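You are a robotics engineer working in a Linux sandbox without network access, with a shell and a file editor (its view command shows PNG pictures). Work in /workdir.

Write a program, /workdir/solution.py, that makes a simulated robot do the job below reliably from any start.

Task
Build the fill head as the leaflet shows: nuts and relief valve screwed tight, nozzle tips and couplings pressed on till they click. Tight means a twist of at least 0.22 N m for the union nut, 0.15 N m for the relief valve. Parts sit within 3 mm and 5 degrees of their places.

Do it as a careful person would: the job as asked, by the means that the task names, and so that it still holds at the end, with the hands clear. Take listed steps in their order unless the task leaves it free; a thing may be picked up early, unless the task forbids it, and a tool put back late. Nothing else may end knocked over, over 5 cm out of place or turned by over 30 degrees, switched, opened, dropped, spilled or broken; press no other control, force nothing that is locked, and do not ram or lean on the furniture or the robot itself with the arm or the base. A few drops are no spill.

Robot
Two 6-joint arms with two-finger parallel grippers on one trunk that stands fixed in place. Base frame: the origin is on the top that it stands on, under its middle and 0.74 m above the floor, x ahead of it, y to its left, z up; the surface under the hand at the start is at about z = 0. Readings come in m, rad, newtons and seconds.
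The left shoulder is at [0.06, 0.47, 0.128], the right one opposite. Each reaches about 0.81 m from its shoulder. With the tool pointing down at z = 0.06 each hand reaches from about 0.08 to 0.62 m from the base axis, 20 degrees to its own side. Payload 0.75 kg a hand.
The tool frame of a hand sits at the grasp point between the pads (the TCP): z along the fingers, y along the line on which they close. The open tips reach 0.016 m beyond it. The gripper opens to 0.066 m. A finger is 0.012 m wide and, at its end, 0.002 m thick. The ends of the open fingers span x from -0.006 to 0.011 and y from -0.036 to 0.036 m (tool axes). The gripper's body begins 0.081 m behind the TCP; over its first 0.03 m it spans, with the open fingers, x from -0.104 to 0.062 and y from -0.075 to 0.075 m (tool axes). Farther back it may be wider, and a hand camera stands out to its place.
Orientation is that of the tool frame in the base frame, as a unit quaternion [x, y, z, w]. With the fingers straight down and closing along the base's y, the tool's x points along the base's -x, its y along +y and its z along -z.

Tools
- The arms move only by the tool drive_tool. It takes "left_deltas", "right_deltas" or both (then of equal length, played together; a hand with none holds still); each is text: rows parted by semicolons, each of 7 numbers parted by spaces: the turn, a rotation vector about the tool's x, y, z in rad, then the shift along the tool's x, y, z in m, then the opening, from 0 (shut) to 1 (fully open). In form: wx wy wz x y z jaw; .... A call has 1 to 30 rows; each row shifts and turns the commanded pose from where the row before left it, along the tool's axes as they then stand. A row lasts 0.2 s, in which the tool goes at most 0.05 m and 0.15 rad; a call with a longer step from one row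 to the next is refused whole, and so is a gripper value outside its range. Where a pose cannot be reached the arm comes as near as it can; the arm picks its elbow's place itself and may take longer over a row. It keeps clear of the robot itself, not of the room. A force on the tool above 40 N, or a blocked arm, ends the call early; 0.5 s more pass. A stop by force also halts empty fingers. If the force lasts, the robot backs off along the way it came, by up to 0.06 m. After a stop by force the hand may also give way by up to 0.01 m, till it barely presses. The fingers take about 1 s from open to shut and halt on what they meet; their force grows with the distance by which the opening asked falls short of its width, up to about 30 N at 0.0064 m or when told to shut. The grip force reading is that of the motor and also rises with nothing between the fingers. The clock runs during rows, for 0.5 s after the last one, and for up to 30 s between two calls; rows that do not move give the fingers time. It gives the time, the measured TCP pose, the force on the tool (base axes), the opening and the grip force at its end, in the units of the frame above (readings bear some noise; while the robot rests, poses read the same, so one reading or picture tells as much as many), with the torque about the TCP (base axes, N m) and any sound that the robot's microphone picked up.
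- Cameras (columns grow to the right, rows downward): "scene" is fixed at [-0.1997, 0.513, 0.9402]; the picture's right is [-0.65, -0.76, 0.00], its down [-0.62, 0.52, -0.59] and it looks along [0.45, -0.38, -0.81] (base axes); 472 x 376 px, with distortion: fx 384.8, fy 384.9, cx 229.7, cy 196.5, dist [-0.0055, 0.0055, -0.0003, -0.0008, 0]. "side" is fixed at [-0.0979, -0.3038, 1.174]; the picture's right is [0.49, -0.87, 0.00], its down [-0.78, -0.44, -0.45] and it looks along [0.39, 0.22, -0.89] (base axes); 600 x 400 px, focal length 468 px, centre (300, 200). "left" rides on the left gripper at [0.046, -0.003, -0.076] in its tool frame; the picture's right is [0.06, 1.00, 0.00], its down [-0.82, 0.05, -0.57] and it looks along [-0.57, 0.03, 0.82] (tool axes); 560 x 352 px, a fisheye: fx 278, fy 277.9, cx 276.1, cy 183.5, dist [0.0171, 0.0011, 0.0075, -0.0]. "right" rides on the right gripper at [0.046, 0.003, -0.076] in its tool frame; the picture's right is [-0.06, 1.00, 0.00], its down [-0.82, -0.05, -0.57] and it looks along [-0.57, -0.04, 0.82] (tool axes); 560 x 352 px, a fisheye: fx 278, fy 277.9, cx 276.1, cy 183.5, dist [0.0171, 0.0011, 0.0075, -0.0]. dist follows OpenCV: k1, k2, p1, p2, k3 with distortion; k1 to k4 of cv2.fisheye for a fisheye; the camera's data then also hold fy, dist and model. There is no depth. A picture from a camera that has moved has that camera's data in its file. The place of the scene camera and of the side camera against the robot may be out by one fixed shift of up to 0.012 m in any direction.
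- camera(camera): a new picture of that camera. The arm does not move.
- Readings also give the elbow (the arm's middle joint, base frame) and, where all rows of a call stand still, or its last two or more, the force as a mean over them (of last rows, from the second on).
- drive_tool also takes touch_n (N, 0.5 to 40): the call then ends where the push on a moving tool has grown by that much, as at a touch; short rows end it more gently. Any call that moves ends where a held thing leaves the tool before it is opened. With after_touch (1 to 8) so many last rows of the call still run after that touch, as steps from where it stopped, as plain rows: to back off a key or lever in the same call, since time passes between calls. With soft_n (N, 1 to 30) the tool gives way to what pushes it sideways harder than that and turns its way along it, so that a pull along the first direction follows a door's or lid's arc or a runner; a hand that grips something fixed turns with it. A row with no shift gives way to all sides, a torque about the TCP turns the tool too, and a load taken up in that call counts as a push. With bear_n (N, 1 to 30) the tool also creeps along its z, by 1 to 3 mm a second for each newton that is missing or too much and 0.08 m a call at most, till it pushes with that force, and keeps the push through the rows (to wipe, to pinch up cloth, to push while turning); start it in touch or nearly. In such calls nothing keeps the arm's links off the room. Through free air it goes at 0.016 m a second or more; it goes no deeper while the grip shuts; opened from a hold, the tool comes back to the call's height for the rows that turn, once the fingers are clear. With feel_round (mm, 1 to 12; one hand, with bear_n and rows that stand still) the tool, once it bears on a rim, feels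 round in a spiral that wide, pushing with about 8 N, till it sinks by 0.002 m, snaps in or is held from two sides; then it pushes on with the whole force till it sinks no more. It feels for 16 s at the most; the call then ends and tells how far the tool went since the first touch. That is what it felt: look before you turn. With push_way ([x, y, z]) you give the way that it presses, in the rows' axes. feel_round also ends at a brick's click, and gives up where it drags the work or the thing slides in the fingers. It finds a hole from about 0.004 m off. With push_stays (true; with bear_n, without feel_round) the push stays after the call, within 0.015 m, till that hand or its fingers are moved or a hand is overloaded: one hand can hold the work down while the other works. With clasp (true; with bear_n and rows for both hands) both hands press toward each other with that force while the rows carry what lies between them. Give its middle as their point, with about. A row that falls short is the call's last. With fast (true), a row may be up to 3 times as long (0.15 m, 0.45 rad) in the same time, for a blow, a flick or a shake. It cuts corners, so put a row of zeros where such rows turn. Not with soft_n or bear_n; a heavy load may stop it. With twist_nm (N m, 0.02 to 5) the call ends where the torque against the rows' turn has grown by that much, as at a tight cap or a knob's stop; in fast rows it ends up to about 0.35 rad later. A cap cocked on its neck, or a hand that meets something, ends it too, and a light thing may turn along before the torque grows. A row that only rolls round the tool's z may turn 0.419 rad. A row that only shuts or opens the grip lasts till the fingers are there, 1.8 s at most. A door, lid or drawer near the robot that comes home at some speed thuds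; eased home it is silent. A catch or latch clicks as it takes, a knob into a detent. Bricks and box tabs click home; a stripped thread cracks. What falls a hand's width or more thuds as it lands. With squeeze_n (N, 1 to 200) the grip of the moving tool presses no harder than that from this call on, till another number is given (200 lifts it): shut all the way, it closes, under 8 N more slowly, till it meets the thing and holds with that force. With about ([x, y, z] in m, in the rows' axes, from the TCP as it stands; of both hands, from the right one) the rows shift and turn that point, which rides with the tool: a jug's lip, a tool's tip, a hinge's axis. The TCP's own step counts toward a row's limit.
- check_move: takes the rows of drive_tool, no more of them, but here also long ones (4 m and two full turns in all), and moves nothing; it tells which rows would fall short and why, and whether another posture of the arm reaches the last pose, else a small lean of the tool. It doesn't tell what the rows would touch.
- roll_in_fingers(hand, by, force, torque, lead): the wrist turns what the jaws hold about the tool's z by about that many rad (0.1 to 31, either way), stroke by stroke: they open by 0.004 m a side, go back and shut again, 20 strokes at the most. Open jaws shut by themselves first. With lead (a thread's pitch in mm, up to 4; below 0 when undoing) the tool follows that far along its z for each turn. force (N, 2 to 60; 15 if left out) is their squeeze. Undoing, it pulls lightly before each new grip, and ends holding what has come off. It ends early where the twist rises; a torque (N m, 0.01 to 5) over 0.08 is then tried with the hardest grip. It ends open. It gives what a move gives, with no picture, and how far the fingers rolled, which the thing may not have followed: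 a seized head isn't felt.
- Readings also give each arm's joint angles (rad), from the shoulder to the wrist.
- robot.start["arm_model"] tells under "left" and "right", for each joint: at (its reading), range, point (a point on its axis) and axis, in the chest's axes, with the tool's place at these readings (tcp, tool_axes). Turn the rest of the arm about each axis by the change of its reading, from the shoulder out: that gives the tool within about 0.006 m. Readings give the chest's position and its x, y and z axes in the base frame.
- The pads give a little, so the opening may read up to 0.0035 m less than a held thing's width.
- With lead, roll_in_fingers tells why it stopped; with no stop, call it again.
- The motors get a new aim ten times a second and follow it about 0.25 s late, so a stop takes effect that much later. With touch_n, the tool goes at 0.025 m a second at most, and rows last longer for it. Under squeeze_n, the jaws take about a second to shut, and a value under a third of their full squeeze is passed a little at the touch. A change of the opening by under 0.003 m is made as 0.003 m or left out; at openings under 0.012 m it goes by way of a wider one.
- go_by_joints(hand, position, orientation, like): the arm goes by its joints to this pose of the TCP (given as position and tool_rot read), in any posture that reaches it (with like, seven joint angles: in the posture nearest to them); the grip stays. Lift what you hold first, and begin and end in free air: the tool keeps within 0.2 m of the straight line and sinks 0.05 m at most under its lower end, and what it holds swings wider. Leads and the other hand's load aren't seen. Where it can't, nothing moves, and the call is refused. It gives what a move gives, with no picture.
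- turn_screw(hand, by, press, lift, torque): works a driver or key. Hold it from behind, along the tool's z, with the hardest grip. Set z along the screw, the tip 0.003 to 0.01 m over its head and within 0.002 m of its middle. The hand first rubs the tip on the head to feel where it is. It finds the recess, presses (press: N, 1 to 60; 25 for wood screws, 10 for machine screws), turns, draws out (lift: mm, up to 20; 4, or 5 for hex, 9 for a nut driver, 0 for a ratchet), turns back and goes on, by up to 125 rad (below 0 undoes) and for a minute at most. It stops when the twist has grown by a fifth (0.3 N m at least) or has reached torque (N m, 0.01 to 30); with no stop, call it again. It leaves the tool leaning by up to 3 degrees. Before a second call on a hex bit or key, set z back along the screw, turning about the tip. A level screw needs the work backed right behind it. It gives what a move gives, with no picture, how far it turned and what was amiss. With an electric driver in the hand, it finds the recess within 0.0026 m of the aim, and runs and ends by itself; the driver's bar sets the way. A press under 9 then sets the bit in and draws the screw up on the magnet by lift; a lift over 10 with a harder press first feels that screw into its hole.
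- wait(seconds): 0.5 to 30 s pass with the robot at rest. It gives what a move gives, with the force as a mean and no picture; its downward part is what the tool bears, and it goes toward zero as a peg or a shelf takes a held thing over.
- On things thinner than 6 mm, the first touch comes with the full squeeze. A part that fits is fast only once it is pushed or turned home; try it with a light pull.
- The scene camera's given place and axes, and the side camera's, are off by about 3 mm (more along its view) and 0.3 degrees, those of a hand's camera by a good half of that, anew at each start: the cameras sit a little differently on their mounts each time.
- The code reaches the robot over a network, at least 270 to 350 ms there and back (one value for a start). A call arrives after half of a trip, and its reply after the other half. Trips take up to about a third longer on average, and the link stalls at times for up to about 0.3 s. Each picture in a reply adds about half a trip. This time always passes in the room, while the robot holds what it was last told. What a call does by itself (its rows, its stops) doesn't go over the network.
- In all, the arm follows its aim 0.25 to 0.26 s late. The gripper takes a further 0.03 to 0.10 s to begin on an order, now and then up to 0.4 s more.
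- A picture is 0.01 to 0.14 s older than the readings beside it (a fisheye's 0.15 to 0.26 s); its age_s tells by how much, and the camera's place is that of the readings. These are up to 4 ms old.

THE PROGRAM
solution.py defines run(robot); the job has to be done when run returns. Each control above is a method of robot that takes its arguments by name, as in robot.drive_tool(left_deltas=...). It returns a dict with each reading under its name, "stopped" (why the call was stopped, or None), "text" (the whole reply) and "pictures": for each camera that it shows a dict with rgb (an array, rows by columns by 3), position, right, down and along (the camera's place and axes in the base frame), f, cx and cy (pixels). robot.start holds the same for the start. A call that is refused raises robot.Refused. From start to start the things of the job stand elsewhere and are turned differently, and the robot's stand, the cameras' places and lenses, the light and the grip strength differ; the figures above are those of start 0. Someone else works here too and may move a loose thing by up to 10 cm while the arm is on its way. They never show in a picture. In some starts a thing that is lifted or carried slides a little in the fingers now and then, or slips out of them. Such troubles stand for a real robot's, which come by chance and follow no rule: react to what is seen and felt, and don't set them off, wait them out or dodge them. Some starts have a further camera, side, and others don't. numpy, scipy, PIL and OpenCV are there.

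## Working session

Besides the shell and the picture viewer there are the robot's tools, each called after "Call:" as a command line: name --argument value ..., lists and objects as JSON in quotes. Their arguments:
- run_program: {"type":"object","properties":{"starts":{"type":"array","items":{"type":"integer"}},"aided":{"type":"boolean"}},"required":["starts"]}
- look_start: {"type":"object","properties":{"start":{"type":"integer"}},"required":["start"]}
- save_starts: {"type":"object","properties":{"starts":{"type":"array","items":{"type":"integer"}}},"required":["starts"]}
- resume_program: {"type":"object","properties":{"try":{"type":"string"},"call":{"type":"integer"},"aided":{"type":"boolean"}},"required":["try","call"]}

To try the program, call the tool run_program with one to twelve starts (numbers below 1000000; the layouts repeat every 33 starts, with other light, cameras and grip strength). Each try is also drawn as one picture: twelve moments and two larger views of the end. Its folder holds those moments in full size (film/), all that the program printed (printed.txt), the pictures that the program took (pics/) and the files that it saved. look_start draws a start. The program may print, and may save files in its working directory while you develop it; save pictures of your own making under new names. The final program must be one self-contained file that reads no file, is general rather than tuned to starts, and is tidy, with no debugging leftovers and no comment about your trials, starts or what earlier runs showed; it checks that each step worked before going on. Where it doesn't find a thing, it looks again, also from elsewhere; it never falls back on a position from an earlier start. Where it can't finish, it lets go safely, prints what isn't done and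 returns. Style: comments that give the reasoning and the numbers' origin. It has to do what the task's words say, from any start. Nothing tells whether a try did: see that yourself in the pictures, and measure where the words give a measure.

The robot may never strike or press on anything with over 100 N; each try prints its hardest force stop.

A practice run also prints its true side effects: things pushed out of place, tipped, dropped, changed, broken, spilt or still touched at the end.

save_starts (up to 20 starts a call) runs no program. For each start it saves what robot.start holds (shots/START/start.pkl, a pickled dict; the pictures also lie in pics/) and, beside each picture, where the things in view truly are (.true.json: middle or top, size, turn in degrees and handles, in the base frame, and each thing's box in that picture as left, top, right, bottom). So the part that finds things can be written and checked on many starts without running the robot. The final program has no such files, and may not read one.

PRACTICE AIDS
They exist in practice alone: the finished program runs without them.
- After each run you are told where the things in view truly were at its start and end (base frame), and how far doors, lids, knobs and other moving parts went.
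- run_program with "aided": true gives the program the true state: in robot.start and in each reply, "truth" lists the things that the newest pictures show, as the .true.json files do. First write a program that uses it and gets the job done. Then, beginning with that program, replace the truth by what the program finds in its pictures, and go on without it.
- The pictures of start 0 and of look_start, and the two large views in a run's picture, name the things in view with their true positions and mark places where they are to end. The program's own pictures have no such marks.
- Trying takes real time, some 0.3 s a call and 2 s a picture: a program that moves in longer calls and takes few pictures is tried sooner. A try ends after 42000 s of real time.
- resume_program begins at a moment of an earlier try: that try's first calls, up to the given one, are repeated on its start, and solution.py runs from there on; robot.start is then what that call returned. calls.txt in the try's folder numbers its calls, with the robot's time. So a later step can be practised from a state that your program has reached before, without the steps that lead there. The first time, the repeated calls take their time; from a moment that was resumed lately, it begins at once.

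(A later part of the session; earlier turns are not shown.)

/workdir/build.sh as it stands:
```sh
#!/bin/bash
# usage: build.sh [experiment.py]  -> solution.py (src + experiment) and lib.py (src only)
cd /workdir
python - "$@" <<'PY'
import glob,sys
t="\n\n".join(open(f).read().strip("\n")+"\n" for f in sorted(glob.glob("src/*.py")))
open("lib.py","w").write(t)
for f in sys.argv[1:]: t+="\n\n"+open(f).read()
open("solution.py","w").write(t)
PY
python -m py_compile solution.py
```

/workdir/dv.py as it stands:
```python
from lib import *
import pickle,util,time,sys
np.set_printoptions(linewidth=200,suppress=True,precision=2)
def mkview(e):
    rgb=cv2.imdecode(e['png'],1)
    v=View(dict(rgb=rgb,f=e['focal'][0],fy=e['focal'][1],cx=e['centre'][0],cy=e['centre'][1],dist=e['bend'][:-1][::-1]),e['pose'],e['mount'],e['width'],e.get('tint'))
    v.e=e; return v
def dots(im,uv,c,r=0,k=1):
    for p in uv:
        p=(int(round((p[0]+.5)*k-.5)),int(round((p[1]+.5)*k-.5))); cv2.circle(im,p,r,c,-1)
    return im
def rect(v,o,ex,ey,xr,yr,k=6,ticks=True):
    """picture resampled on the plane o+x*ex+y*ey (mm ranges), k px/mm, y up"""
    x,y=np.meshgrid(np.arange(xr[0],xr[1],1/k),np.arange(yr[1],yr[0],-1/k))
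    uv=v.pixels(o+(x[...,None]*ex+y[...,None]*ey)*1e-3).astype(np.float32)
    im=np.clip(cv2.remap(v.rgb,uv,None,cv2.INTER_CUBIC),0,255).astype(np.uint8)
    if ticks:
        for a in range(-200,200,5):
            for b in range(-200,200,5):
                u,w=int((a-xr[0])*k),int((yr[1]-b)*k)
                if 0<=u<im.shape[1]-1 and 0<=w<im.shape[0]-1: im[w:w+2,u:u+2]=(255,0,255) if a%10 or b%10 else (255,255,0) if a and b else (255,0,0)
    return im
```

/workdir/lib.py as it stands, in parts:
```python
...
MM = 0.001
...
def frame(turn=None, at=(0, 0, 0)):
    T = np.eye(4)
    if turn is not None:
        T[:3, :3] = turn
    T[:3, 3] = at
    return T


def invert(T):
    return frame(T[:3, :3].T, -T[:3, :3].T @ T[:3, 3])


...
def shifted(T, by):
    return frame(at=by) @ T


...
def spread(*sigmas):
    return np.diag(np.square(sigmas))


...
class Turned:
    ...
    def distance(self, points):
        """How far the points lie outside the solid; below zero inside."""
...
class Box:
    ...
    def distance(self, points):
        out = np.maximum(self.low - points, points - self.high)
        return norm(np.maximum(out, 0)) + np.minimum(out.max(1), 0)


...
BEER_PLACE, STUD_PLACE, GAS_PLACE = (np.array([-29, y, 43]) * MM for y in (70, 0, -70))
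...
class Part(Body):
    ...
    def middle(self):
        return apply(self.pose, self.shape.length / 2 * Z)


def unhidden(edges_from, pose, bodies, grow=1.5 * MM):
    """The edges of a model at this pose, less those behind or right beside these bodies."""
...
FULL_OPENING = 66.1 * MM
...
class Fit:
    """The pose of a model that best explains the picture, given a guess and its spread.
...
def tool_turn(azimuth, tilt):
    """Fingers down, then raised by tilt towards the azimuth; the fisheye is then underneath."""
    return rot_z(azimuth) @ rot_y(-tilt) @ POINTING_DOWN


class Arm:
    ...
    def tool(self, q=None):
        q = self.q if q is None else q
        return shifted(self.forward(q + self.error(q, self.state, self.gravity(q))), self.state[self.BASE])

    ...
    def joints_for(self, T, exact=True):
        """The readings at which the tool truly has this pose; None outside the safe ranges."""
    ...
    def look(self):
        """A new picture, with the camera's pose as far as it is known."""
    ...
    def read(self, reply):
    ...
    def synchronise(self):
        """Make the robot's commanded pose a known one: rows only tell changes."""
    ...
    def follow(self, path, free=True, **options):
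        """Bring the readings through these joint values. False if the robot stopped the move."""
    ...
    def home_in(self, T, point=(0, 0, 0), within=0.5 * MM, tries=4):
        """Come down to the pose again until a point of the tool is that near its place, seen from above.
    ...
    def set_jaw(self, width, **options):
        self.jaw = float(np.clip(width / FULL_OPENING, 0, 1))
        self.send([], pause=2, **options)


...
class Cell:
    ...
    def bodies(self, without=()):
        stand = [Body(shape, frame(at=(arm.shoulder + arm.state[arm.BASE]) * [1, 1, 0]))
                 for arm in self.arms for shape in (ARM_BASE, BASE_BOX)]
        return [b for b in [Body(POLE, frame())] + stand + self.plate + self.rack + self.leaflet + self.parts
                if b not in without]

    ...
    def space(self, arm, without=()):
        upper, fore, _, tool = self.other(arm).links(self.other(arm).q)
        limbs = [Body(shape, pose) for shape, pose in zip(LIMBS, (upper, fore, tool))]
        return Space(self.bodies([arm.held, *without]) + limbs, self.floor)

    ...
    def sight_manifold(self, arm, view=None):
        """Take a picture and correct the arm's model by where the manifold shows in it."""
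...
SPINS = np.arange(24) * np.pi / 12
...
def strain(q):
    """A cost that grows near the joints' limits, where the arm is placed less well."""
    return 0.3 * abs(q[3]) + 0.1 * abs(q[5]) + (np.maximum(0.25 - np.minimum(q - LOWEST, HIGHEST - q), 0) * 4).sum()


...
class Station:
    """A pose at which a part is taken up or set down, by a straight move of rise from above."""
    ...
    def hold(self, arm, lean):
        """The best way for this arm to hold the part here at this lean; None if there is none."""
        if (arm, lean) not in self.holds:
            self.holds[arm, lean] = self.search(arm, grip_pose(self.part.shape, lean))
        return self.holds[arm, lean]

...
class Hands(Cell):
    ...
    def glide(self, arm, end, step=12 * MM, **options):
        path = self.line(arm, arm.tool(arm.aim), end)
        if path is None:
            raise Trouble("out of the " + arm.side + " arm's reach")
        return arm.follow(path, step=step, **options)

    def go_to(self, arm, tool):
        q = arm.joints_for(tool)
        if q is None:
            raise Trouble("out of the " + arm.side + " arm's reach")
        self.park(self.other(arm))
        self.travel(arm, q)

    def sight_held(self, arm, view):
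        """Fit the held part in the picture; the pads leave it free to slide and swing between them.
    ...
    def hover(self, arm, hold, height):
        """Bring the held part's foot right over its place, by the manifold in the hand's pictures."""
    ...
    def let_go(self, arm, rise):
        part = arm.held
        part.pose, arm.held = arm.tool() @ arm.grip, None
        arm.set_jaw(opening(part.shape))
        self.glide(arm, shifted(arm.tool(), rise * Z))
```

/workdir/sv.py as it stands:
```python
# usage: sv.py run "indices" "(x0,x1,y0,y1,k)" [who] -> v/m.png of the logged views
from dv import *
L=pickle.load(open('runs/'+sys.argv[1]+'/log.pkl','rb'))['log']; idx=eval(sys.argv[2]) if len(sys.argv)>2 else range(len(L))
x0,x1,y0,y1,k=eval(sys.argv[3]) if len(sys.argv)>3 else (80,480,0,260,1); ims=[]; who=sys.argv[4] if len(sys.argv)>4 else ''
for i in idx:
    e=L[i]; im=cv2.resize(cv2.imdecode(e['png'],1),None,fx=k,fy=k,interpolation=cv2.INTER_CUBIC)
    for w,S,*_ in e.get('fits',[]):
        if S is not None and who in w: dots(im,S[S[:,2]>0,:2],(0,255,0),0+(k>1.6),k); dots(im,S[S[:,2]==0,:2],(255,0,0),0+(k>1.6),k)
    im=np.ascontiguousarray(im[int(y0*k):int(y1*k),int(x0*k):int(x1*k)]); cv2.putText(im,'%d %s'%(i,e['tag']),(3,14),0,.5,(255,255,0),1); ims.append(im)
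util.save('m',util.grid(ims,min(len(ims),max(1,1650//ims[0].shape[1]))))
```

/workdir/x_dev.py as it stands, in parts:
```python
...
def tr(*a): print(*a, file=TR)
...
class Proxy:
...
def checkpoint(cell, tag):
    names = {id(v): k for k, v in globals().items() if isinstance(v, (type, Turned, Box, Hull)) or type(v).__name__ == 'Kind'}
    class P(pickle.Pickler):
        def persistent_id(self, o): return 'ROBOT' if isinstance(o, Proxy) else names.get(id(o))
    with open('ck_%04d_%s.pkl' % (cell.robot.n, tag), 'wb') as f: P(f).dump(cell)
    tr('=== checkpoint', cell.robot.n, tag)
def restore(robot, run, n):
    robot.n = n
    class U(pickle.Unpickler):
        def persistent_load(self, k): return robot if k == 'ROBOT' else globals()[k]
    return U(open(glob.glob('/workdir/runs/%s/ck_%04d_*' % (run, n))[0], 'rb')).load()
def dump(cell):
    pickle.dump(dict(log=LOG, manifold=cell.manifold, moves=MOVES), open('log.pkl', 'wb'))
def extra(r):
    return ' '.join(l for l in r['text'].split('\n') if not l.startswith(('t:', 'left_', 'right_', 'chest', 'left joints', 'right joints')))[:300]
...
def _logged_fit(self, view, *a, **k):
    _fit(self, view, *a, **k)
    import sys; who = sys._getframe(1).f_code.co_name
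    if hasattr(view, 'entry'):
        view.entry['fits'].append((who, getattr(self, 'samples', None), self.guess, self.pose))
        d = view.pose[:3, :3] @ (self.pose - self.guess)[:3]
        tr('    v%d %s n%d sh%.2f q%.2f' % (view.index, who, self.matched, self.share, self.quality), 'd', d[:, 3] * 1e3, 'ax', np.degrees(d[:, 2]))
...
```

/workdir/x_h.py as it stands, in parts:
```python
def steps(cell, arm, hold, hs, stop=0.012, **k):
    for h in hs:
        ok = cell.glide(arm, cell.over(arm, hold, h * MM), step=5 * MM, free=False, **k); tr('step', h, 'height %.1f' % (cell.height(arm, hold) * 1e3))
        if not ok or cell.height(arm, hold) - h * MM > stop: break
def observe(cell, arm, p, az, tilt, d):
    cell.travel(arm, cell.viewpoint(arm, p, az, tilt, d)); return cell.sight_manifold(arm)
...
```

Call:
resume_program --try "018_start0" --call 127

```text
start 0: the program ran to its end; ended at 291 s after 0 calls; force stops 0; side effects: none; picture: runs/021_start0/film.png
truly, at the start (base frame, m): fill tube middle [0.319, 0.345, 0.066], turned -92.0 degrees; can bell middle [0.364, -0.358, 0.015], turned 137.0 degrees; fill tube middle [0.318, 0.3, 0.066], turned -92.0 degrees; can bell middle [0.578, -0.431, 0.015], turned -54.0 degrees; fill tube middle [0.316, 0.256, 0.066], turned -92.0 degrees; can bell middle [0.346, -0.628, 0.015], turned -25.0 degrees; fill tube middle [0.314, 0.211, 0.066], turned -92.0 degrees; can bell middle [0.146, -0.215, 0.015], turned 42.0 degrees; union nut middle [0.078, 0.276, 0.009], turned -59.0 degrees; nozzle tip middle [0.31, -0.492, 0.009], turned -25.0 degrees; union nut middle [0.428, 0.018, 0.009], turned -163.0 degrees; nozzle tip middle [0.421, -0.251, 0.009], turned -155.0 degrees; union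 nut middle [0.587, 0.28, 0.009], turned 36.0 degrees; nozzle tip middle [0.25, -0.299, 0.009], turned -113.0 degrees; union nut middle [0.459, 0.182, 0.009], turned -136.0 degrees; nozzle tip middle [0.476, -0.373, 0.009], turned -123.0 degrees
truly, at the end (base frame, m): fill tube middle [0.319, 0.345, 0.066], turned -92.0 degrees; can bell middle [0.364, -0.358, 0.015], turned 137.0 degrees; fill tube middle [0.318, 0.3, 0.066], turned -92.0 degrees; can bell middle [0.578, -0.431, 0.015], turned -54.0 degrees; fill tube middle [0.316, 0.256, 0.066], turned -92.0 degrees; can bell middle [0.346, -0.628, 0.015], turned -25.0 degrees; fill tube middle [0.314, 0.211, 0.066], turned -92.0 degrees; can bell middle [0.146, -0.215, 0.015], turned 42.0 degrees; union nut middle [0.078, 0.276, 0.009], turned -59.0 degrees; nozzle tip middle [0.31, -0.492, 0.009], turned -25.0 degrees; union nut middle [0.428, 0.018, 0.009], turned -163.0 degrees; nozzle tip middle [0.421, -0.251, 0.009], turned -155.0 degrees; union nut middle [0.587, 0.28, 0.009], turned 36.0 degrees; nozzle tip middle [0.25, -0.299, 0.009], turned -113.0 degrees; union nut middle [0.459, 0.182, 0.009], turned -136.0 degrees; nozzle tip middle [0.476, -0.373, 0.009], turned -123.0 degrees
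Traceback (most recent call last):
  File "solution.py", line 1467, in run
    arm, give = xmove(cell, v, goal, 0.0115, (45, 52)); checkpoint(cell, 'hover')
                ~~~~~^^^^^^^^^^^^^^^^^^^^^^^^^^^^^^^^^
  File "solution.py", line 1452, in xmove
    take, give = min(pairs, key=lambda p: p[0].cost + p[1].cost); arm = take.arm
                 ~~~^^^^^^^^^^^^^^^^^^^^^^^^^^^^^^^^^^^^^^^^^^^^
ValueError: min() iterable argument is empty
```

```bash
cd /workdir && grep -v "^    v" runs/019_start0/trace.txt | head -32 | cut -c1-150; ls runs/019_start0 runs/018_start0
```

```text
MOVE relief valve left lean 90 0.08520261878730206 0.09855379344000989 q [-1.28, 0.3, 1.9, 0.04, 0.97, 0.87]
  128 292s l [168  99  63] off [1.  0.6 0.1] w35.7 g0 F [ 3 -8 -3] Mz -0.05 
  130 295s l [167  98  28] off [-0.3 -1.4  1.6] w35.7 g0 F [ 1 -2  4] Mz 0.00 
  131 297s l [167  98  26] off [ 0.2 -0.5 -0.2] w35.7 g0 F [ 2 -2  4] Mz 0.07 
  132 298s l [167  99  23] off [-0.4  0.2  0.3] w35.7 g0 F [ 0 -1  4] Mz 0.04 
  133 300s l [166  99  22] off [-0.9  0.5 -0.7] w24.7 g30 F [0 0 6] Mz 0.04 
  134 302s l [165 100  62] off [-1.7  0.8 -0.6] w24.7 g30 F [ 0 -1 -6] Mz -0.04 
  136 305s l [171 100  43] off [0.8 0.3 0.4] w24.7 g30 F [ 0 -2  4] Mz 0.04 
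  137 306s l [171 100  28] off [0.9 0.6 1. ] w24.7 g30 F [ 1 -2  4] Mz 0.05 
  139 309s l [170  99  28] off [-0.2 -0.6  0.3] w24.7 g30 F [ 1 -2  3] Mz -0.02 
  140 310s l [169 100  26] off [-0.4  0.4 -1.6] w24.7 g30 F [ 0 -1  3] Mz 0.00 
  141 312s l [169  99  28] off [-0.5 -0.5  0.3] w24.7 g30 F [ 0 -3  3] Mz 0.03 
  142 314s l [170 100  28] off [ 0.1 -0.2  0.8] w24.7 g30 F [ 1 -2  4] Mz -0.03 
  143 315s l [170  99  23] off [ 0.5 -0.5  0.2] w24.7 g30 F [ 0 -2  3] Mz -0.02 
step 1 height 1.2
  144 316s l [170 100  22] off [0.5 0.1 1.4] w24.7 g30 F [ 1 -1 12] Mz 0.01 
step -2 height -0.6
  145 318s l [170 100  22] off [0.6 0.1 1.4] w35.7 g0 F [0 0 0] Mz -0.02 
  146 321s l [171 100  60] off [ 0.8  0.5 -1.6] w35.7 g0 F [ 0  2 -7] Mz -0.04 
left 0.5998309189294265
MOVE relief valve left lean 45 3.1580769711728207 1.2687509743307401 q [-1.45, 0.85, 0.95, 0.85, 1.34, 1.46]
  148 325s l [175 106  63] off [0.3 0.2 1.3] w35.7 g0 F [ 1 -1  3] Mz -0.18 
  150 327s l [175 106  26] off [ 0.2 -0.5  0.3] w35.7 g0 F [ 2 -2  4] Mz -0.18 
  151 328s l [175 107  22] off [ 0.4 -0.4  0.4] w35.7 g0 F [ 0 -2  5] Mz -0.16 
  152 330s l [176 107  22] off [ 0.7 -0.2 -0.1] w24.7 g30 F [ 3 -1  5] Mz -0.15 
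  153 332s l [175 108  60] off [ 0.3  0.8 -2.3] w24.7 g30 F [-1  1 -8] Mz 0.15 
  155 338s l [267 -82 110] off [-1.8 -0.4  1.8] w24.7 g30 F [ 1 -4  4] Mz 0.15 
  156 340s l [267 -82  92] off [-1.6 -0.3 -1.2] w24.7 g30 F [0 0 3] Mz 0.12 
  158 342s l [272 -81  97] off [2.6 1.  0.2] w24.7 g30 F [ 0 -1  3] Mz 0.11 
  159 344s l [269 -82  97] off [-0.4 -0.   0.3] w24.7 g30 F [1 3 2] Mz 0.05 
  161 346s l [270 -83  97] off [ 0.8 -0.7  0.3] w24.7 g30 F [ 2 -4  4] Mz 0.17 
  162 348s l [269 -81  93] off [-0.3  0.7 -3.5] w24.7 g30 F [ 2 -6  3] Mz 0.13 
runs/018_start0:
calls.txt
ck_0127_laid.pkl
film
film.png
log.pkl
pics
printed.txt
solution.py
trace.txt

runs/019_start0:
calls.txt
ck_0164_hover.pkl
ck_0176_onstud.pkl
film
film.png
log.pkl
pics
printed.txt
solution.py
trace.txt
```

```bash
cd /workdir && cat > x_e.py <<'E'
def run(robot):
    robot = Proxy(robot); cell = restore(robot, '019_start0', 164); L, R = cell.arms; M = cell.manifold; P = cell.parts
    try:
        v = P[3]; goal = shifted(M, STUD_PLACE + 4 * MM * Z); arm = L
        give = Station(cell, v, goal, 0.03).hold(L, np.radians(45)); L.grip = give.grip.copy(); cell.sight_held(L, L.look())
        cell.hover(arm, give, 0.0165); checkpoint(cell, 'hover')
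        steps(cell, arm, give, [13, 11, 9, 7, 5, 3], stop=0.004)
        cell.sight_held(arm, cell.sight_manifold(arm)); checkpoint(cell, 'down')
        tr('foot', (arm.tool() @ arm.grip - goal)[:3, 3] * 1e3, 'axis', np.degrees((arm.tool() @ arm.grip)[:3, 2]))
        cell.let_go(arm, 0.04); cell.sight_manifold(arm); observe(cell, arm, goal[:3, 3] + 0.02 * Z, 0.3, 0.7, 0.13); checkpoint(cell, 'onstud')
    except Exception: traceback.print_exc()
    finally: dump(cell)
E
./build.sh x_dev.py x_h.py x_e.py
```

```text
(no output)
```

Call:
resume_program --try "019_start0" --call 164

```text
start 0: the program ran to its end; ended at 371 s after 15 calls; force stops 0; side effects: none; picture: runs/022_start0/film.png
truly, at the start (base frame, m): fill tube middle [0.319, 0.345, 0.066], turned -92.0 degrees; can bell middle [0.364, -0.358, 0.015], turned 137.0 degrees; fill tube middle [0.318, 0.3, 0.066], turned -92.0 degrees; can bell middle [0.578, -0.431, 0.015], turned -54.0 degrees; fill tube middle [0.316, 0.256, 0.066], turned -92.0 degrees; can bell middle [0.346, -0.628, 0.015], turned -25.0 degrees; fill tube middle [0.314, 0.211, 0.066], turned -92.0 degrees; can bell middle [0.146, -0.215, 0.015], turned 42.0 degrees; union nut middle [0.078, 0.276, 0.009], turned -59.0 degrees; nozzle tip middle [0.31, -0.492, 0.009], turned -25.0 degrees; union nut middle [0.428, 0.018, 0.009], turned -163.0 degrees; nozzle tip middle [0.421, -0.251, 0.009], turned -155.0 degrees; union nut middle [0.587, 0.28, 0.009], turned 36.0 degrees; nozzle tip middle [0.25, -0.299, 0.009], turned -113.0 degrees; union nut middle [0.459, 0.182, 0.009], turned -136.0 degrees; nozzle tip middle [0.476, -0.373, 0.009], turned -123.0 degrees
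truly, at the end (base frame, m): fill tube middle [0.319, 0.345, 0.066], turned -92.0 degrees; can bell middle [0.364, -0.358, 0.015], turned 137.0 degrees; fill tube middle [0.318, 0.3, 0.066], turned -92.0 degrees; can bell middle [0.578, -0.431, 0.015], turned -54.0 degrees; fill tube middle [0.316, 0.256, 0.066], turned -92.0 degrees; can bell middle [0.346, -0.628, 0.015], turned -25.0 degrees; fill tube middle [0.314, 0.211, 0.066], turned -92.0 degrees; can bell middle [0.146, -0.215, 0.015], turned 42.0 degrees; union nut middle [0.078, 0.276, 0.009], turned -59.0 degrees; nozzle tip middle [0.31, -0.492, 0.009], turned -25.0 degrees; union nut middle [0.428, 0.018, 0.009], turned -163.0 degrees; nozzle tip middle [0.421, -0.251, 0.009], turned -155.0 degrees; union nut middle [0.587, 0.28, 0.009], turned 36.0 degrees; nozzle tip middle [0.25, -0.299, 0.009], turned -113.0 degrees; union nut middle [0.459, 0.182, 0.009], turned -136.0 degrees; nozzle tip middle [0.476, -0.373, 0.009], turned -123.0 degrees
Traceback (most recent call last):
  File "solution.py", line 1472, in run
    cell.let_go(arm, 0.04); cell.sight_manifold(arm); observe(cell, arm, goal[:3, 3] + 0.02 * Z, 0.3, 0.7, 0.13); checkpoint(cell, 'onstud')
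                                                      ~~~~~~~^^^^^^^^^^^^^^^^^^^^^^^^^^^^^^^^^^^^^^^^^^^^^^^^^^^
  File "solution.py", line 1448, in observe
    cell.travel(arm, cell.viewpoint(arm, p, az, tilt, d)); return cell.sight_manifold(arm)
    ~~~~~~~~~~~^^^^^^^^^^^^^^^^^^^^^^^^^^^^^^^^^^^^^^^^^^
  File "solution.py", line 1084, in travel
    path = self.space(arm).route(arm, goal, max(arm.width, arm.jaw * FULL_OPENING), load)
  File "solution.py", line 1014, in route
    if self.passes(arm, [start, goal], width, load, margin):
       ~~~~~~~~~~~^^^^^^^^^^^^^^^^^^^^^^^^^^^^^^^^^^^^^^^^^
  File "solution.py", line 1002, in passes
    first, last = (self.gap(arm, q, width, load) - 2 * MM for q in (path[0], path[-1]))
    ^^^^^^^^^^^
  File "solution.py", line 1002, in <genexpr>
    first, last = (self.gap(arm, q, width, load) - 2 * MM for q in (path[0], path[-1]))
                   ~~~~~~~~^^^^^^^^^^^^^^^^^^^^^
  File "solution.py", line 996, in gap
    _, _, wrist, tool = (shifted(T, arm.state[arm.BASE]) for T in arm.links(q + arm.state[arm.OFFSETS]))
                                                                            ~~^~~~~~~~~~~~~~~~~~~~~~~~
TypeError: unsupported operand type(s) for +: 'NoneType' and 'float'
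```

```bash
cd /workdir && cat runs/022_start0/trace.txt | cut -c1-150; python sv.py 022_start0 "range(-3,0)" "(150,410,20,240,2)" held
```

```text
    v0 <genexpr> n58 sh0.95 q0.87 d [-0.4  0.   0.5] ax [-0.1 -0.   0. ]
    v0 <genexpr> n58 sh0.95 q0.87 d [-0.4  0.   0.5] ax [-0.1 -0.   0. ]
  166 354s l [271 -82  85] off [-0.9 -0.1 -2.7] w24.7 g30 F [  2 -20  -2] Mz 0.13 
    v1 sight_manifold n115 sh0.97 q0.93 d [0.2 0.  0.1] ax [ 0.   0.1 -0. ]
    v1 <genexpr> n60 sh0.98 q0.90 d [ 0.1 -0.  -0. ] ax [-0.2  0.  -0. ]
    v1 <genexpr> n61 sh1.00 q0.90 d [ 0.2 -0.1 -0.1] ax [-0.3  0.1 -0. ]
  168 356s l [272 -83  89] off [ 0.6 -0.5  1.4] w24.7 g30 F [ 1 -4  3] Mz 0.14 
  169 358s l [272 -82  89] off [0.2 0.  1.1] w24.7 g30 F [ 0 -4  4] Mz 0.17 
=== checkpoint 169 hover
  170 359s l [272 -82  85] off [-0.   0.2  0.7] w24.7 g30 F [ 0 -4  4] Mz 0.18 
step 13 height 13.7
  171 360s l [272 -82  83] off [-0.   0.1  0.4] w24.7 g30 F [ 0 -4  3] Mz 0.19 
step 11 height 11.5
  172 361s l [271 -82  82] off [-0.3  0.   1.6] w24.7 g30 F [ 0 -3  5] Mz 0.12 
step 9 height 10.7
  173 363s l [271 -82  82] off [-0.4 -0.1  3.5] w24.7 g30 F [-1 -2  7] Mz 0.11 
step 7 height 10.6
  174 364s l [270 -82  78] off [-1.2  0.1  1.7] w24.7 g30 F [ 1 -3  4] Mz 0.12 
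step 5 height 6.8
  175 365s l [271 -82  76] off [-0.6  0.7  1.4] w24.7 g30 F [-1 -4  7] Mz 0.14 
step 3 height 4.4
    v2 sight_manifold n118 sh0.97 q0.93 d [0.1 0.1 0. ] ax [ 0. -0. -0.]
    v2 <genexpr> n59 sh0.97 q0.90 d [-0.  0.  0.] ax [ 0.1 -0.1  0. ]
    v2 <genexpr> n59 sh0.97 q0.90 d [-0.  0.  0.] ax [ 0.1 -0.1  0. ]
=== checkpoint 176 down
foot [-0.3  0.1  4.7] axis [-0.4 -0.1 57.3]
  177 367s l [271 -82  75] off [-0.8  0.6  0.9] w35.7 g0 F [-1  0  3] Mz 0.09 
  178 370s l [270 -81 114] off [-0.3  0.5 -1.6] w35.7 g0 F [ 1  0 -5] Mz -0.14 
    v3 sight_manifold n125 sh0.97 q0.92 d [-0.2 -0.1  0. ] ax [ 0.  0. -0.]
```

View /workdir/v/m.png

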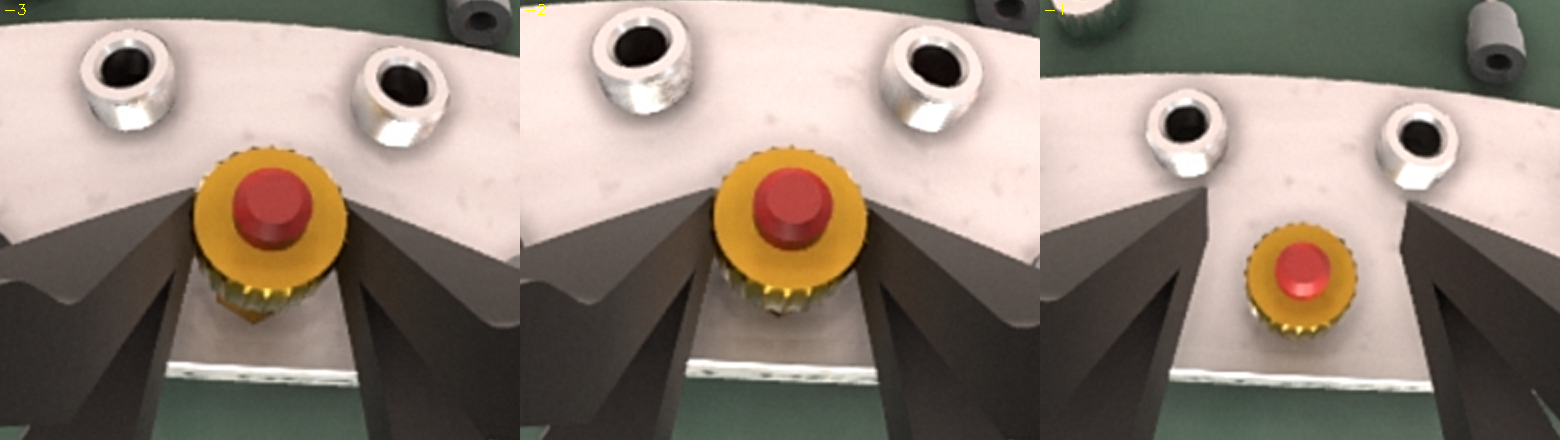

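```bash
cd /workdir && cat >> x_h.py <<'E'
def measure(cell, arm, part, shift=1.0, height=3.0, lean=0.03):
    view = cell.sight_manifold(arm); near = [b for b in cell.bodies([part] + cell.plate[:9]) if b.distance(part.middle()[None])[0] < 0.12]
    fit = Fit(view, invert(view.pose) @ part.pose, spread(lean, lean, 0.01, shift * MM, shift * MM, height * MM), unhidden(part.shape.edges, part.pose, near))
    p = view.pose @ fit.pose; tr('MEASURE', part.shape.name, (p - cell.manifold)[:3, 3] * 1e3, 'ax', np.degrees(p[:2, 2]), 'sig', np.sqrt(np.diag(fit.covariance))[3:] * 1e3, 'share %.2f' % fit.share)
    return p
def coax(cell, arm, at, rise=0.04):
    sp = cell.space(arm); o = [(strain(q), T) for az in SPINS if (q := arm.joints_for(T := frame(tool_turn(az, 0), at))) is not None]
    return min(o, key=lambda x: x[0])[1]
def rollit(cell, arm, **k):
    r = cell.robot.roll_in_fingers(hand=arm.side, **k); arm.read(r); tr('ROLL', k, cell.robot.n, r['t'], arm.tool()[:3, 3] * 1e3, 'q6 %.2f' % arm.q[5], 'w %.1f' % (arm.width * 1e3), arm.force, r[arm.side + '_moment'], r['stopped'], '|', extra(r)); arm.jaw = arm.width / FULL_OPENING; arm.synchronise()
E
cat > x_e.py <<'E'
def run(robot):
    robot = Proxy(robot); cell = restore(robot, '022_start0', 176); L, R = cell.arms; M = cell.manifold; P = cell.parts
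    try:
        v = P[3]; goal = shifted(M, STUD_PLACE + 4 * MM * Z); arm = L
        cell.let_go(arm, 0.04); v.pose = shifted(goal, 4 * MM * Z); measure(cell, arm, v)
        arm = R; T = coax(cell, arm, goal[:3, 3] + 0.024 * Z); arm.jaw = 0.036 / FULL_OPENING
        cell.go_to(arm, shifted(T, 0.035 * Z)); measure(cell, arm, v); cell.glide(arm, shifted(T, 0.004 * Z)); measure(cell, arm, v); arm.home_in(T); checkpoint(cell, 'coax')
        rollit(cell, arm, by=6.28, force=15, torque=0.3, lead=1); measure(cell, arm, v)
        rollit(cell, arm, by=6.28, force=15, torque=0.3, lead=1); measure(cell, arm, v)
        rollit(cell, arm, by=31, force=15, torque=0.3, lead=1); measure(cell, arm, v); checkpoint(cell, 'rolled')
        cell.glide(arm, shifted(arm.tool(), 0.04 * Z)); measure(cell, arm, v)
    except Exception: traceback.print_exc()
    finally: dump(cell)
E
sed -i 's/\[:300\]/[:700]/' x_dev.py; sed -i "s/who = sys._getframe(1).f_code.co_name/who = sys._getframe(1).f_code.co_qualname.replace('.<locals>.<genexpr>', '').split('.')[-1]/" x_dev.py
./build.sh x_dev.py x_h.py x_e.py
```

```text
(no output)
```

Call:
resume_program --try "022_start0" --call 176

```text
start 0: the program ran to its end; ended at 640 s after 20 calls; force stops 0; side effects: none; picture: runs/023_start0/film.png
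truly, at the start (base frame, m): fill tube middle [0.319, 0.345, 0.066], turned -92.0 degrees; can bell middle [0.364, -0.358, 0.015], turned 137.0 degrees; fill tube middle [0.318, 0.3, 0.066], turned -92.0 degrees; can bell middle [0.578, -0.431, 0.015], turned -54.0 degrees; fill tube middle [0.316, 0.256, 0.066], turned -92.0 degrees; can bell middle [0.346, -0.628, 0.015], turned -25.0 degrees; fill tube middle [0.314, 0.211, 0.066], turned -92.0 degrees; can bell middle [0.146, -0.215, 0.015], turned 42.0 degrees; union nut middle [0.078, 0.276, 0.009], turned -59.0 degrees; nozzle tip middle [0.31, -0.492, 0.009], turned -25.0 degrees; union nut middle [0.428, 0.018, 0.009], turned -163.0 degrees; nozzle tip middle [0.421, -0.251, 0.009], turned -155.0 degrees; union nut middle [0.587, 0.28, 0.009], turned 36.0 degrees; nozzle tip middle [0.25, -0.299, 0.009], turned -113.0 degrees; union nut middle [0.459, 0.182, 0.009], turned -136.0 degrees; nozzle tip middle [0.476, -0.373, 0.009], turned -123.0 degrees
truly, at the end (base frame, m): fill tube middle [0.319, 0.345, 0.066], turned -92.0 degrees; can bell middle [0.364, -0.358, 0.015], turned 137.0 degrees; fill tube middle [0.318, 0.3, 0.066], turned -92.0 degrees; can bell middle [0.578, -0.431, 0.015], turned -54.0 degrees; fill tube middle [0.316, 0.256, 0.066], turned -92.0 degrees; can bell middle [0.346, -0.628, 0.015], turned -25.0 degrees; fill tube middle [0.314, 0.211, 0.066], turned -92.0 degrees; can bell middle [0.146, -0.215, 0.015], turned 42.0 degrees; union nut middle [0.078, 0.276, 0.009], turned -59.0 degrees; nozzle tip middle [0.31, -0.492, 0.009], turned -25.0 degrees; union nut middle [0.428, 0.018, 0.009], turned -163.0 degrees; nozzle tip middle [0.421, -0.251, 0.009], turned -155.0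 degrees; union nut middle [0.587, 0.28, 0.009], turned 36.0 degrees; nozzle tip middle [0.25, -0.299, 0.009], turned -113.0 degrees; union nut middle [0.459, 0.182, 0.009], turned -136.0 degrees; nozzle tip middle [0.476, -0.373, 0.009], turned -123.0 degrees
```

```bash
cd /workdir && cat runs/023_start0/trace.txt | grep -v sight_man | cut -c1-650; python sv.py 023_start0 "range(1,7)" "(180,380,40,240,2)" measure
```

```text
  177 367s l [271 -82  75] off [-0.7  0.2  1.2] w35.7 g0 F [-1  0  3] Mz 0.09 
  178 370s l [270 -81 114] off [-0.4  0.8 -1.3] w35.7 g0 F [ 0  2 -4] Mz -0.16 
    v0 measure n54 sh0.89 q0.78 d [-0.5  0.   2.9] ax [-0.9 -0.  -0. ]
MEASURE relief valve [-29.5   0.   53.9] ax [-0.9 -0. ] sig [0.5 0.4 0.5] share 0.89
  180 377s l [300 600 270] off [-0.2  0.4 -0. ] w35.7 g0 F [8 3 4] Mz 0.02 
  181 382s r [281 -82 106] off [ 0.6  0.3 -0.1] w36.1 g0 F [1 2 3] Mz -0.03 
    v1 measure n54 sh0.82 q0.68 d [-1.  -1.1  1.7] ax [ 1.1  1.8 -0. ]
MEASURE relief valve [-30.   -1.1  52.7] ax [1.1 1.8] sig [0.3 0.3 0.4] share 0.82
  183 384s r [280 -83  74] off [-1.1 -0.2 -0.6] w36.1 g0 F [0 2 3] Mz 0.06 
    v2 measure n66 sh0.88 q0.76 d [-0.3  0.1  0. ] ax [ 0.6  0.1 -0. ]
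MEASURE relief valve [-29.3   0.1  51. ] ax [0.6 0.1] sig [0.2 0.2 0.2] share 0.88
  185 387s r [281 -83  72] off [ 0.2 -0.3  0.6] w36.1 g0 F [1 2 4] Mz -0.01 
=== checkpoint 185 coax
ROLL {'by': 6.28, 'force': 15, 'torque': 0.3, 'lead': 1} 186 461.2 [283.2 -79.6  60.5] q6 3.06 w 65.0 [-0.1  4.6  7.1] [-0.23, -0.09, -0.03] None | fingers rolled: 2.67 strokes: 5
    v3 measure n66 sh0.85 q0.71 d [0.1 0.6 0.4] ax [-0.  -0.4 -0. ]
MEASURE relief valve [-28.9   0.6  51.4] ax [-0.  -0.4] sig [0.2 0.2 0.1] share 0.85
ROLL {'by': 6.28, 'force': 15, 'torque': 0.3, 'lead': 1} 189 541.6 [283.1 -82.5  66.4] q6 1.50 w 65.7 [0.3 0.9 0.5] [0.05, -0.12, 0.0] it turns too hard, or the strokes slip, at about 0.18 N m | fingers rolled: 4.241 strokes: 4 stopped: it turns too hard, or the strokes slip, at about 0.18 N m
    v4 measure n65 sh0.86 q0.74 d [-0.6 -0.4 -1.2] ax [ 0.6  0.2 -0. ]
MEASURE relief valve [-29.6  -0.4  49.8] ax [0.6 0.2] sig [0.2 0.3 0.2] share 0.86
ROLL {'by': 31, 'force': 15, 'torque': 0.3, 'lead': 1} 192 635.1 [281.2 -80.1  61.1] q6 2.47 w 66.1 [-1.6 -2.4  0.2] [-0.12, 0.15, 0.0] None | fingers rolled: 7.243 strokes: 6
    v5 measure n65 sh0.84 q0.72 d [-0.1  0.2 -3.2] ax [ 0.  -0.4 -0. ]
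MEASURE relief valve [-29.1   0.2  47.8] ax [ 0.  -0.4] sig [0.1 0.2 0.1] share 0.84
=== checkpoint 194 rolled
  195 639s r [282 -80 101] off [-0.1  0.2 -0.6] w66.1 g0 F [-1 -1 -4] Mz 0.04 
    v6 measure n54 sh0.79 q0.71 d [-0.   1.4 -2. ] ax [ 0.1 -1.9 -0. ]
MEASURE relief valve [-29.    1.4  49. ] ax [ 0.1 -1.9] sig [0.3 0.3 0.3] share 0.79
```

View /workdir/v/m.png

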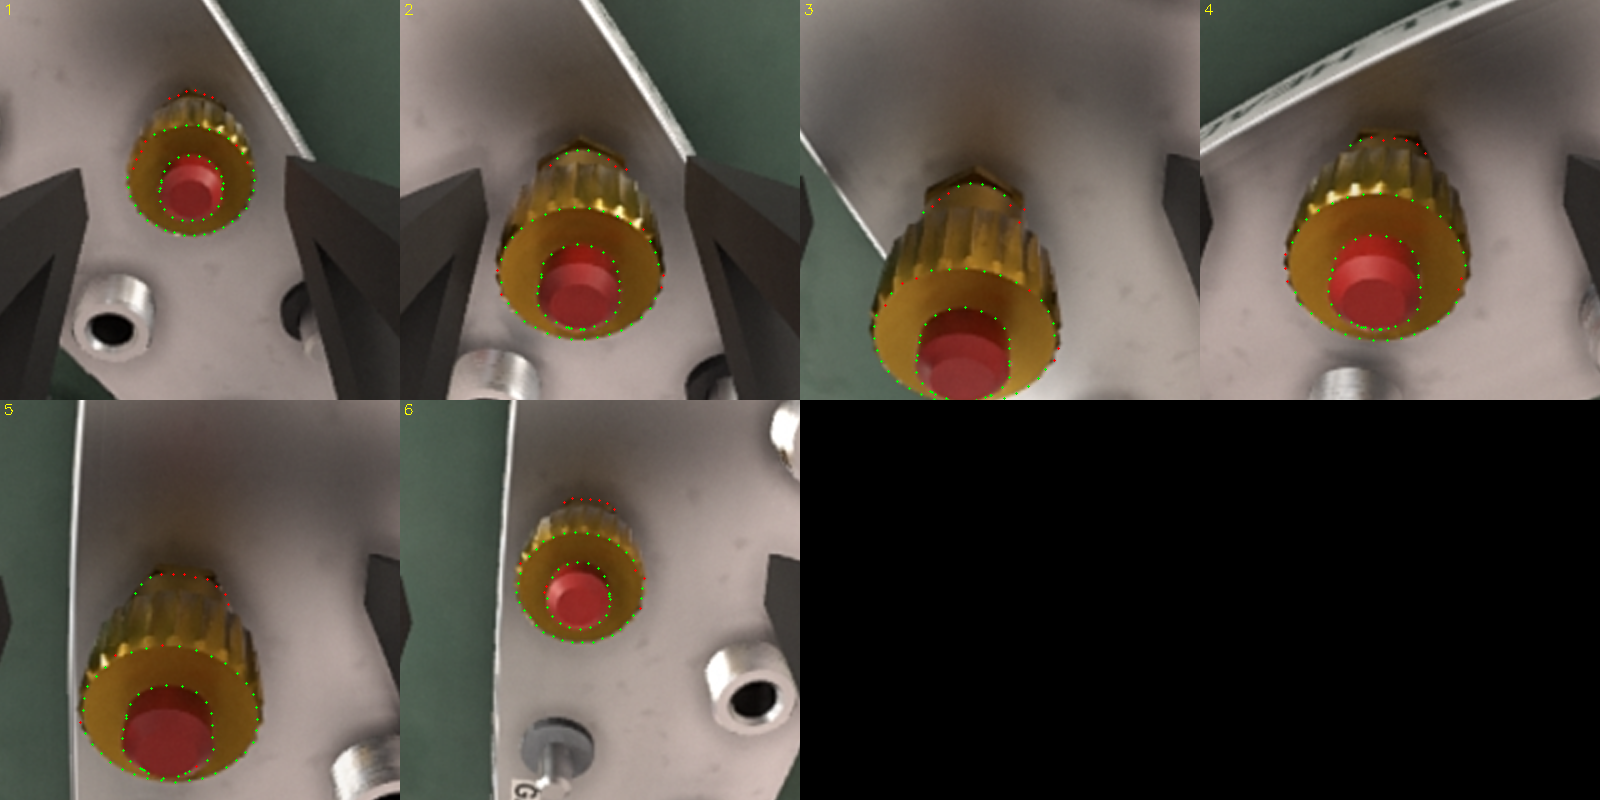

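```bash
cd /workdir && cat >> x_h.py <<'E'
def rolltorque(arm):
    return (arm.tool()[:3, 2] @ arm.reply[arm.side + '_moment'])
E
cat > x_e.py <<'E'
def run(robot):
    robot = Proxy(robot); cell = restore(robot, '023_start0', 185); L, R = cell.arms; M = cell.manifold; P = cell.parts
    try:
        v = P[3]; arm = R; q = arm.aim.copy()
        def roll(a):
            q[5] = a; arm.follow([q.copy()], free=False); tr('roll %.2f q %.3f lag %.3f T %.3f' % (a, arm.q[5], arm.command[5] - arm.q[5], rolltorque(arm)))
        for k in range(5):
            arm.set_jaw(0.036); roll(-2.6); measure(cell, arm, v); arm.set_jaw(0, squeeze_n=8)
            for a in (-1.3, 0, 1.3, 2.6):
                roll(a)
                if abs(rolltorque(arm)) > 0.1: break
            else: continue
            break
        checkpoint(cell, 'snug')
        for sq in (8, 15, 200):
            arm.set_jaw(0.036); roll(-1); measure(cell, arm, v); arm.set_jaw(0, squeeze_n=sq)
            for a in (-0.98, -0.96, -0.93, -0.9, -0.85, -0.8, -0.6, -0.3, 0.3): roll(a)
        arm.set_jaw(0.036); measure(cell, arm, v); cell.glide(arm, shifted(arm.tool(), 0.04 * Z)); checkpoint(cell, 'tight')
    except Exception: traceback.print_exc()
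    finally: dump(cell)
E
./build.sh x_dev.py x_h.py x_e.py
```

```text
(no output)
```

Call:
resume_program --try "023_start0" --call 185

```text
start 0: the program ran to its end; ended at 549 s after 76 calls; force stops 0; side effects: none; picture: runs/024_start0/film.png
truly, at the start (base frame, m): fill tube middle [0.319, 0.345, 0.066], turned -92.0 degrees; can bell middle [0.364, -0.358, 0.015], turned 137.0 degrees; fill tube middle [0.318, 0.3, 0.066], turned -92.0 degrees; can bell middle [0.578, -0.431, 0.015], turned -54.0 degrees; fill tube middle [0.316, 0.256, 0.066], turned -92.0 degrees; can bell middle [0.346, -0.628, 0.015], turned -25.0 degrees; fill tube middle [0.314, 0.211, 0.066], turned -92.0 degrees; can bell middle [0.146, -0.215, 0.015], turned 42.0 degrees; union nut middle [0.078, 0.276, 0.009], turned -59.0 degrees; nozzle tip middle [0.31, -0.492, 0.009], turned -25.0 degrees; union nut middle [0.428, 0.018, 0.009], turned -163.0 degrees; nozzle tip middle [0.421, -0.251, 0.009], turned -155.0 degrees; union nut middle [0.587, 0.28, 0.009], turned 36.0 degrees; nozzle tip middle [0.25, -0.299, 0.009], turned -113.0 degrees; union nut middle [0.459, 0.182, 0.009], turned -136.0 degrees; nozzle tip middle [0.476, -0.373, 0.009], turned -123.0 degrees
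truly, at the end (base frame, m): fill tube middle [0.319, 0.345, 0.066], turned -92.0 degrees; can bell middle [0.364, -0.358, 0.015], turned 137.0 degrees; fill tube middle [0.318, 0.3, 0.066], turned -92.0 degrees; can bell middle [0.578, -0.431, 0.015], turned -54.0 degrees; fill tube middle [0.316, 0.256, 0.066], turned -92.0 degrees; can bell middle [0.346, -0.628, 0.015], turned -25.0 degrees; fill tube middle [0.314, 0.211, 0.066], turned -92.0 degrees; can bell middle [0.146, -0.215, 0.015], turned 42.0 degrees; union nut middle [0.078, 0.276, 0.009], turned -59.0 degrees; nozzle tip middle [0.31, -0.492, 0.009], turned -25.0 degrees; union nut middle [0.428, 0.018, 0.009], turned -163.0 degrees; nozzle tip middle [0.421, -0.251, 0.009], turned -155.0 degrees; union nut middle [0.587, 0.28, 0.009], turned 36.0 degrees; nozzle tip middle [0.25, -0.299, 0.009], turned -113.0 degrees; union nut middle [0.459, 0.182, 0.009], turned -136.0 degrees; nozzle tip middle [0.476, -0.373, 0.009], turned -123.0 degrees
```

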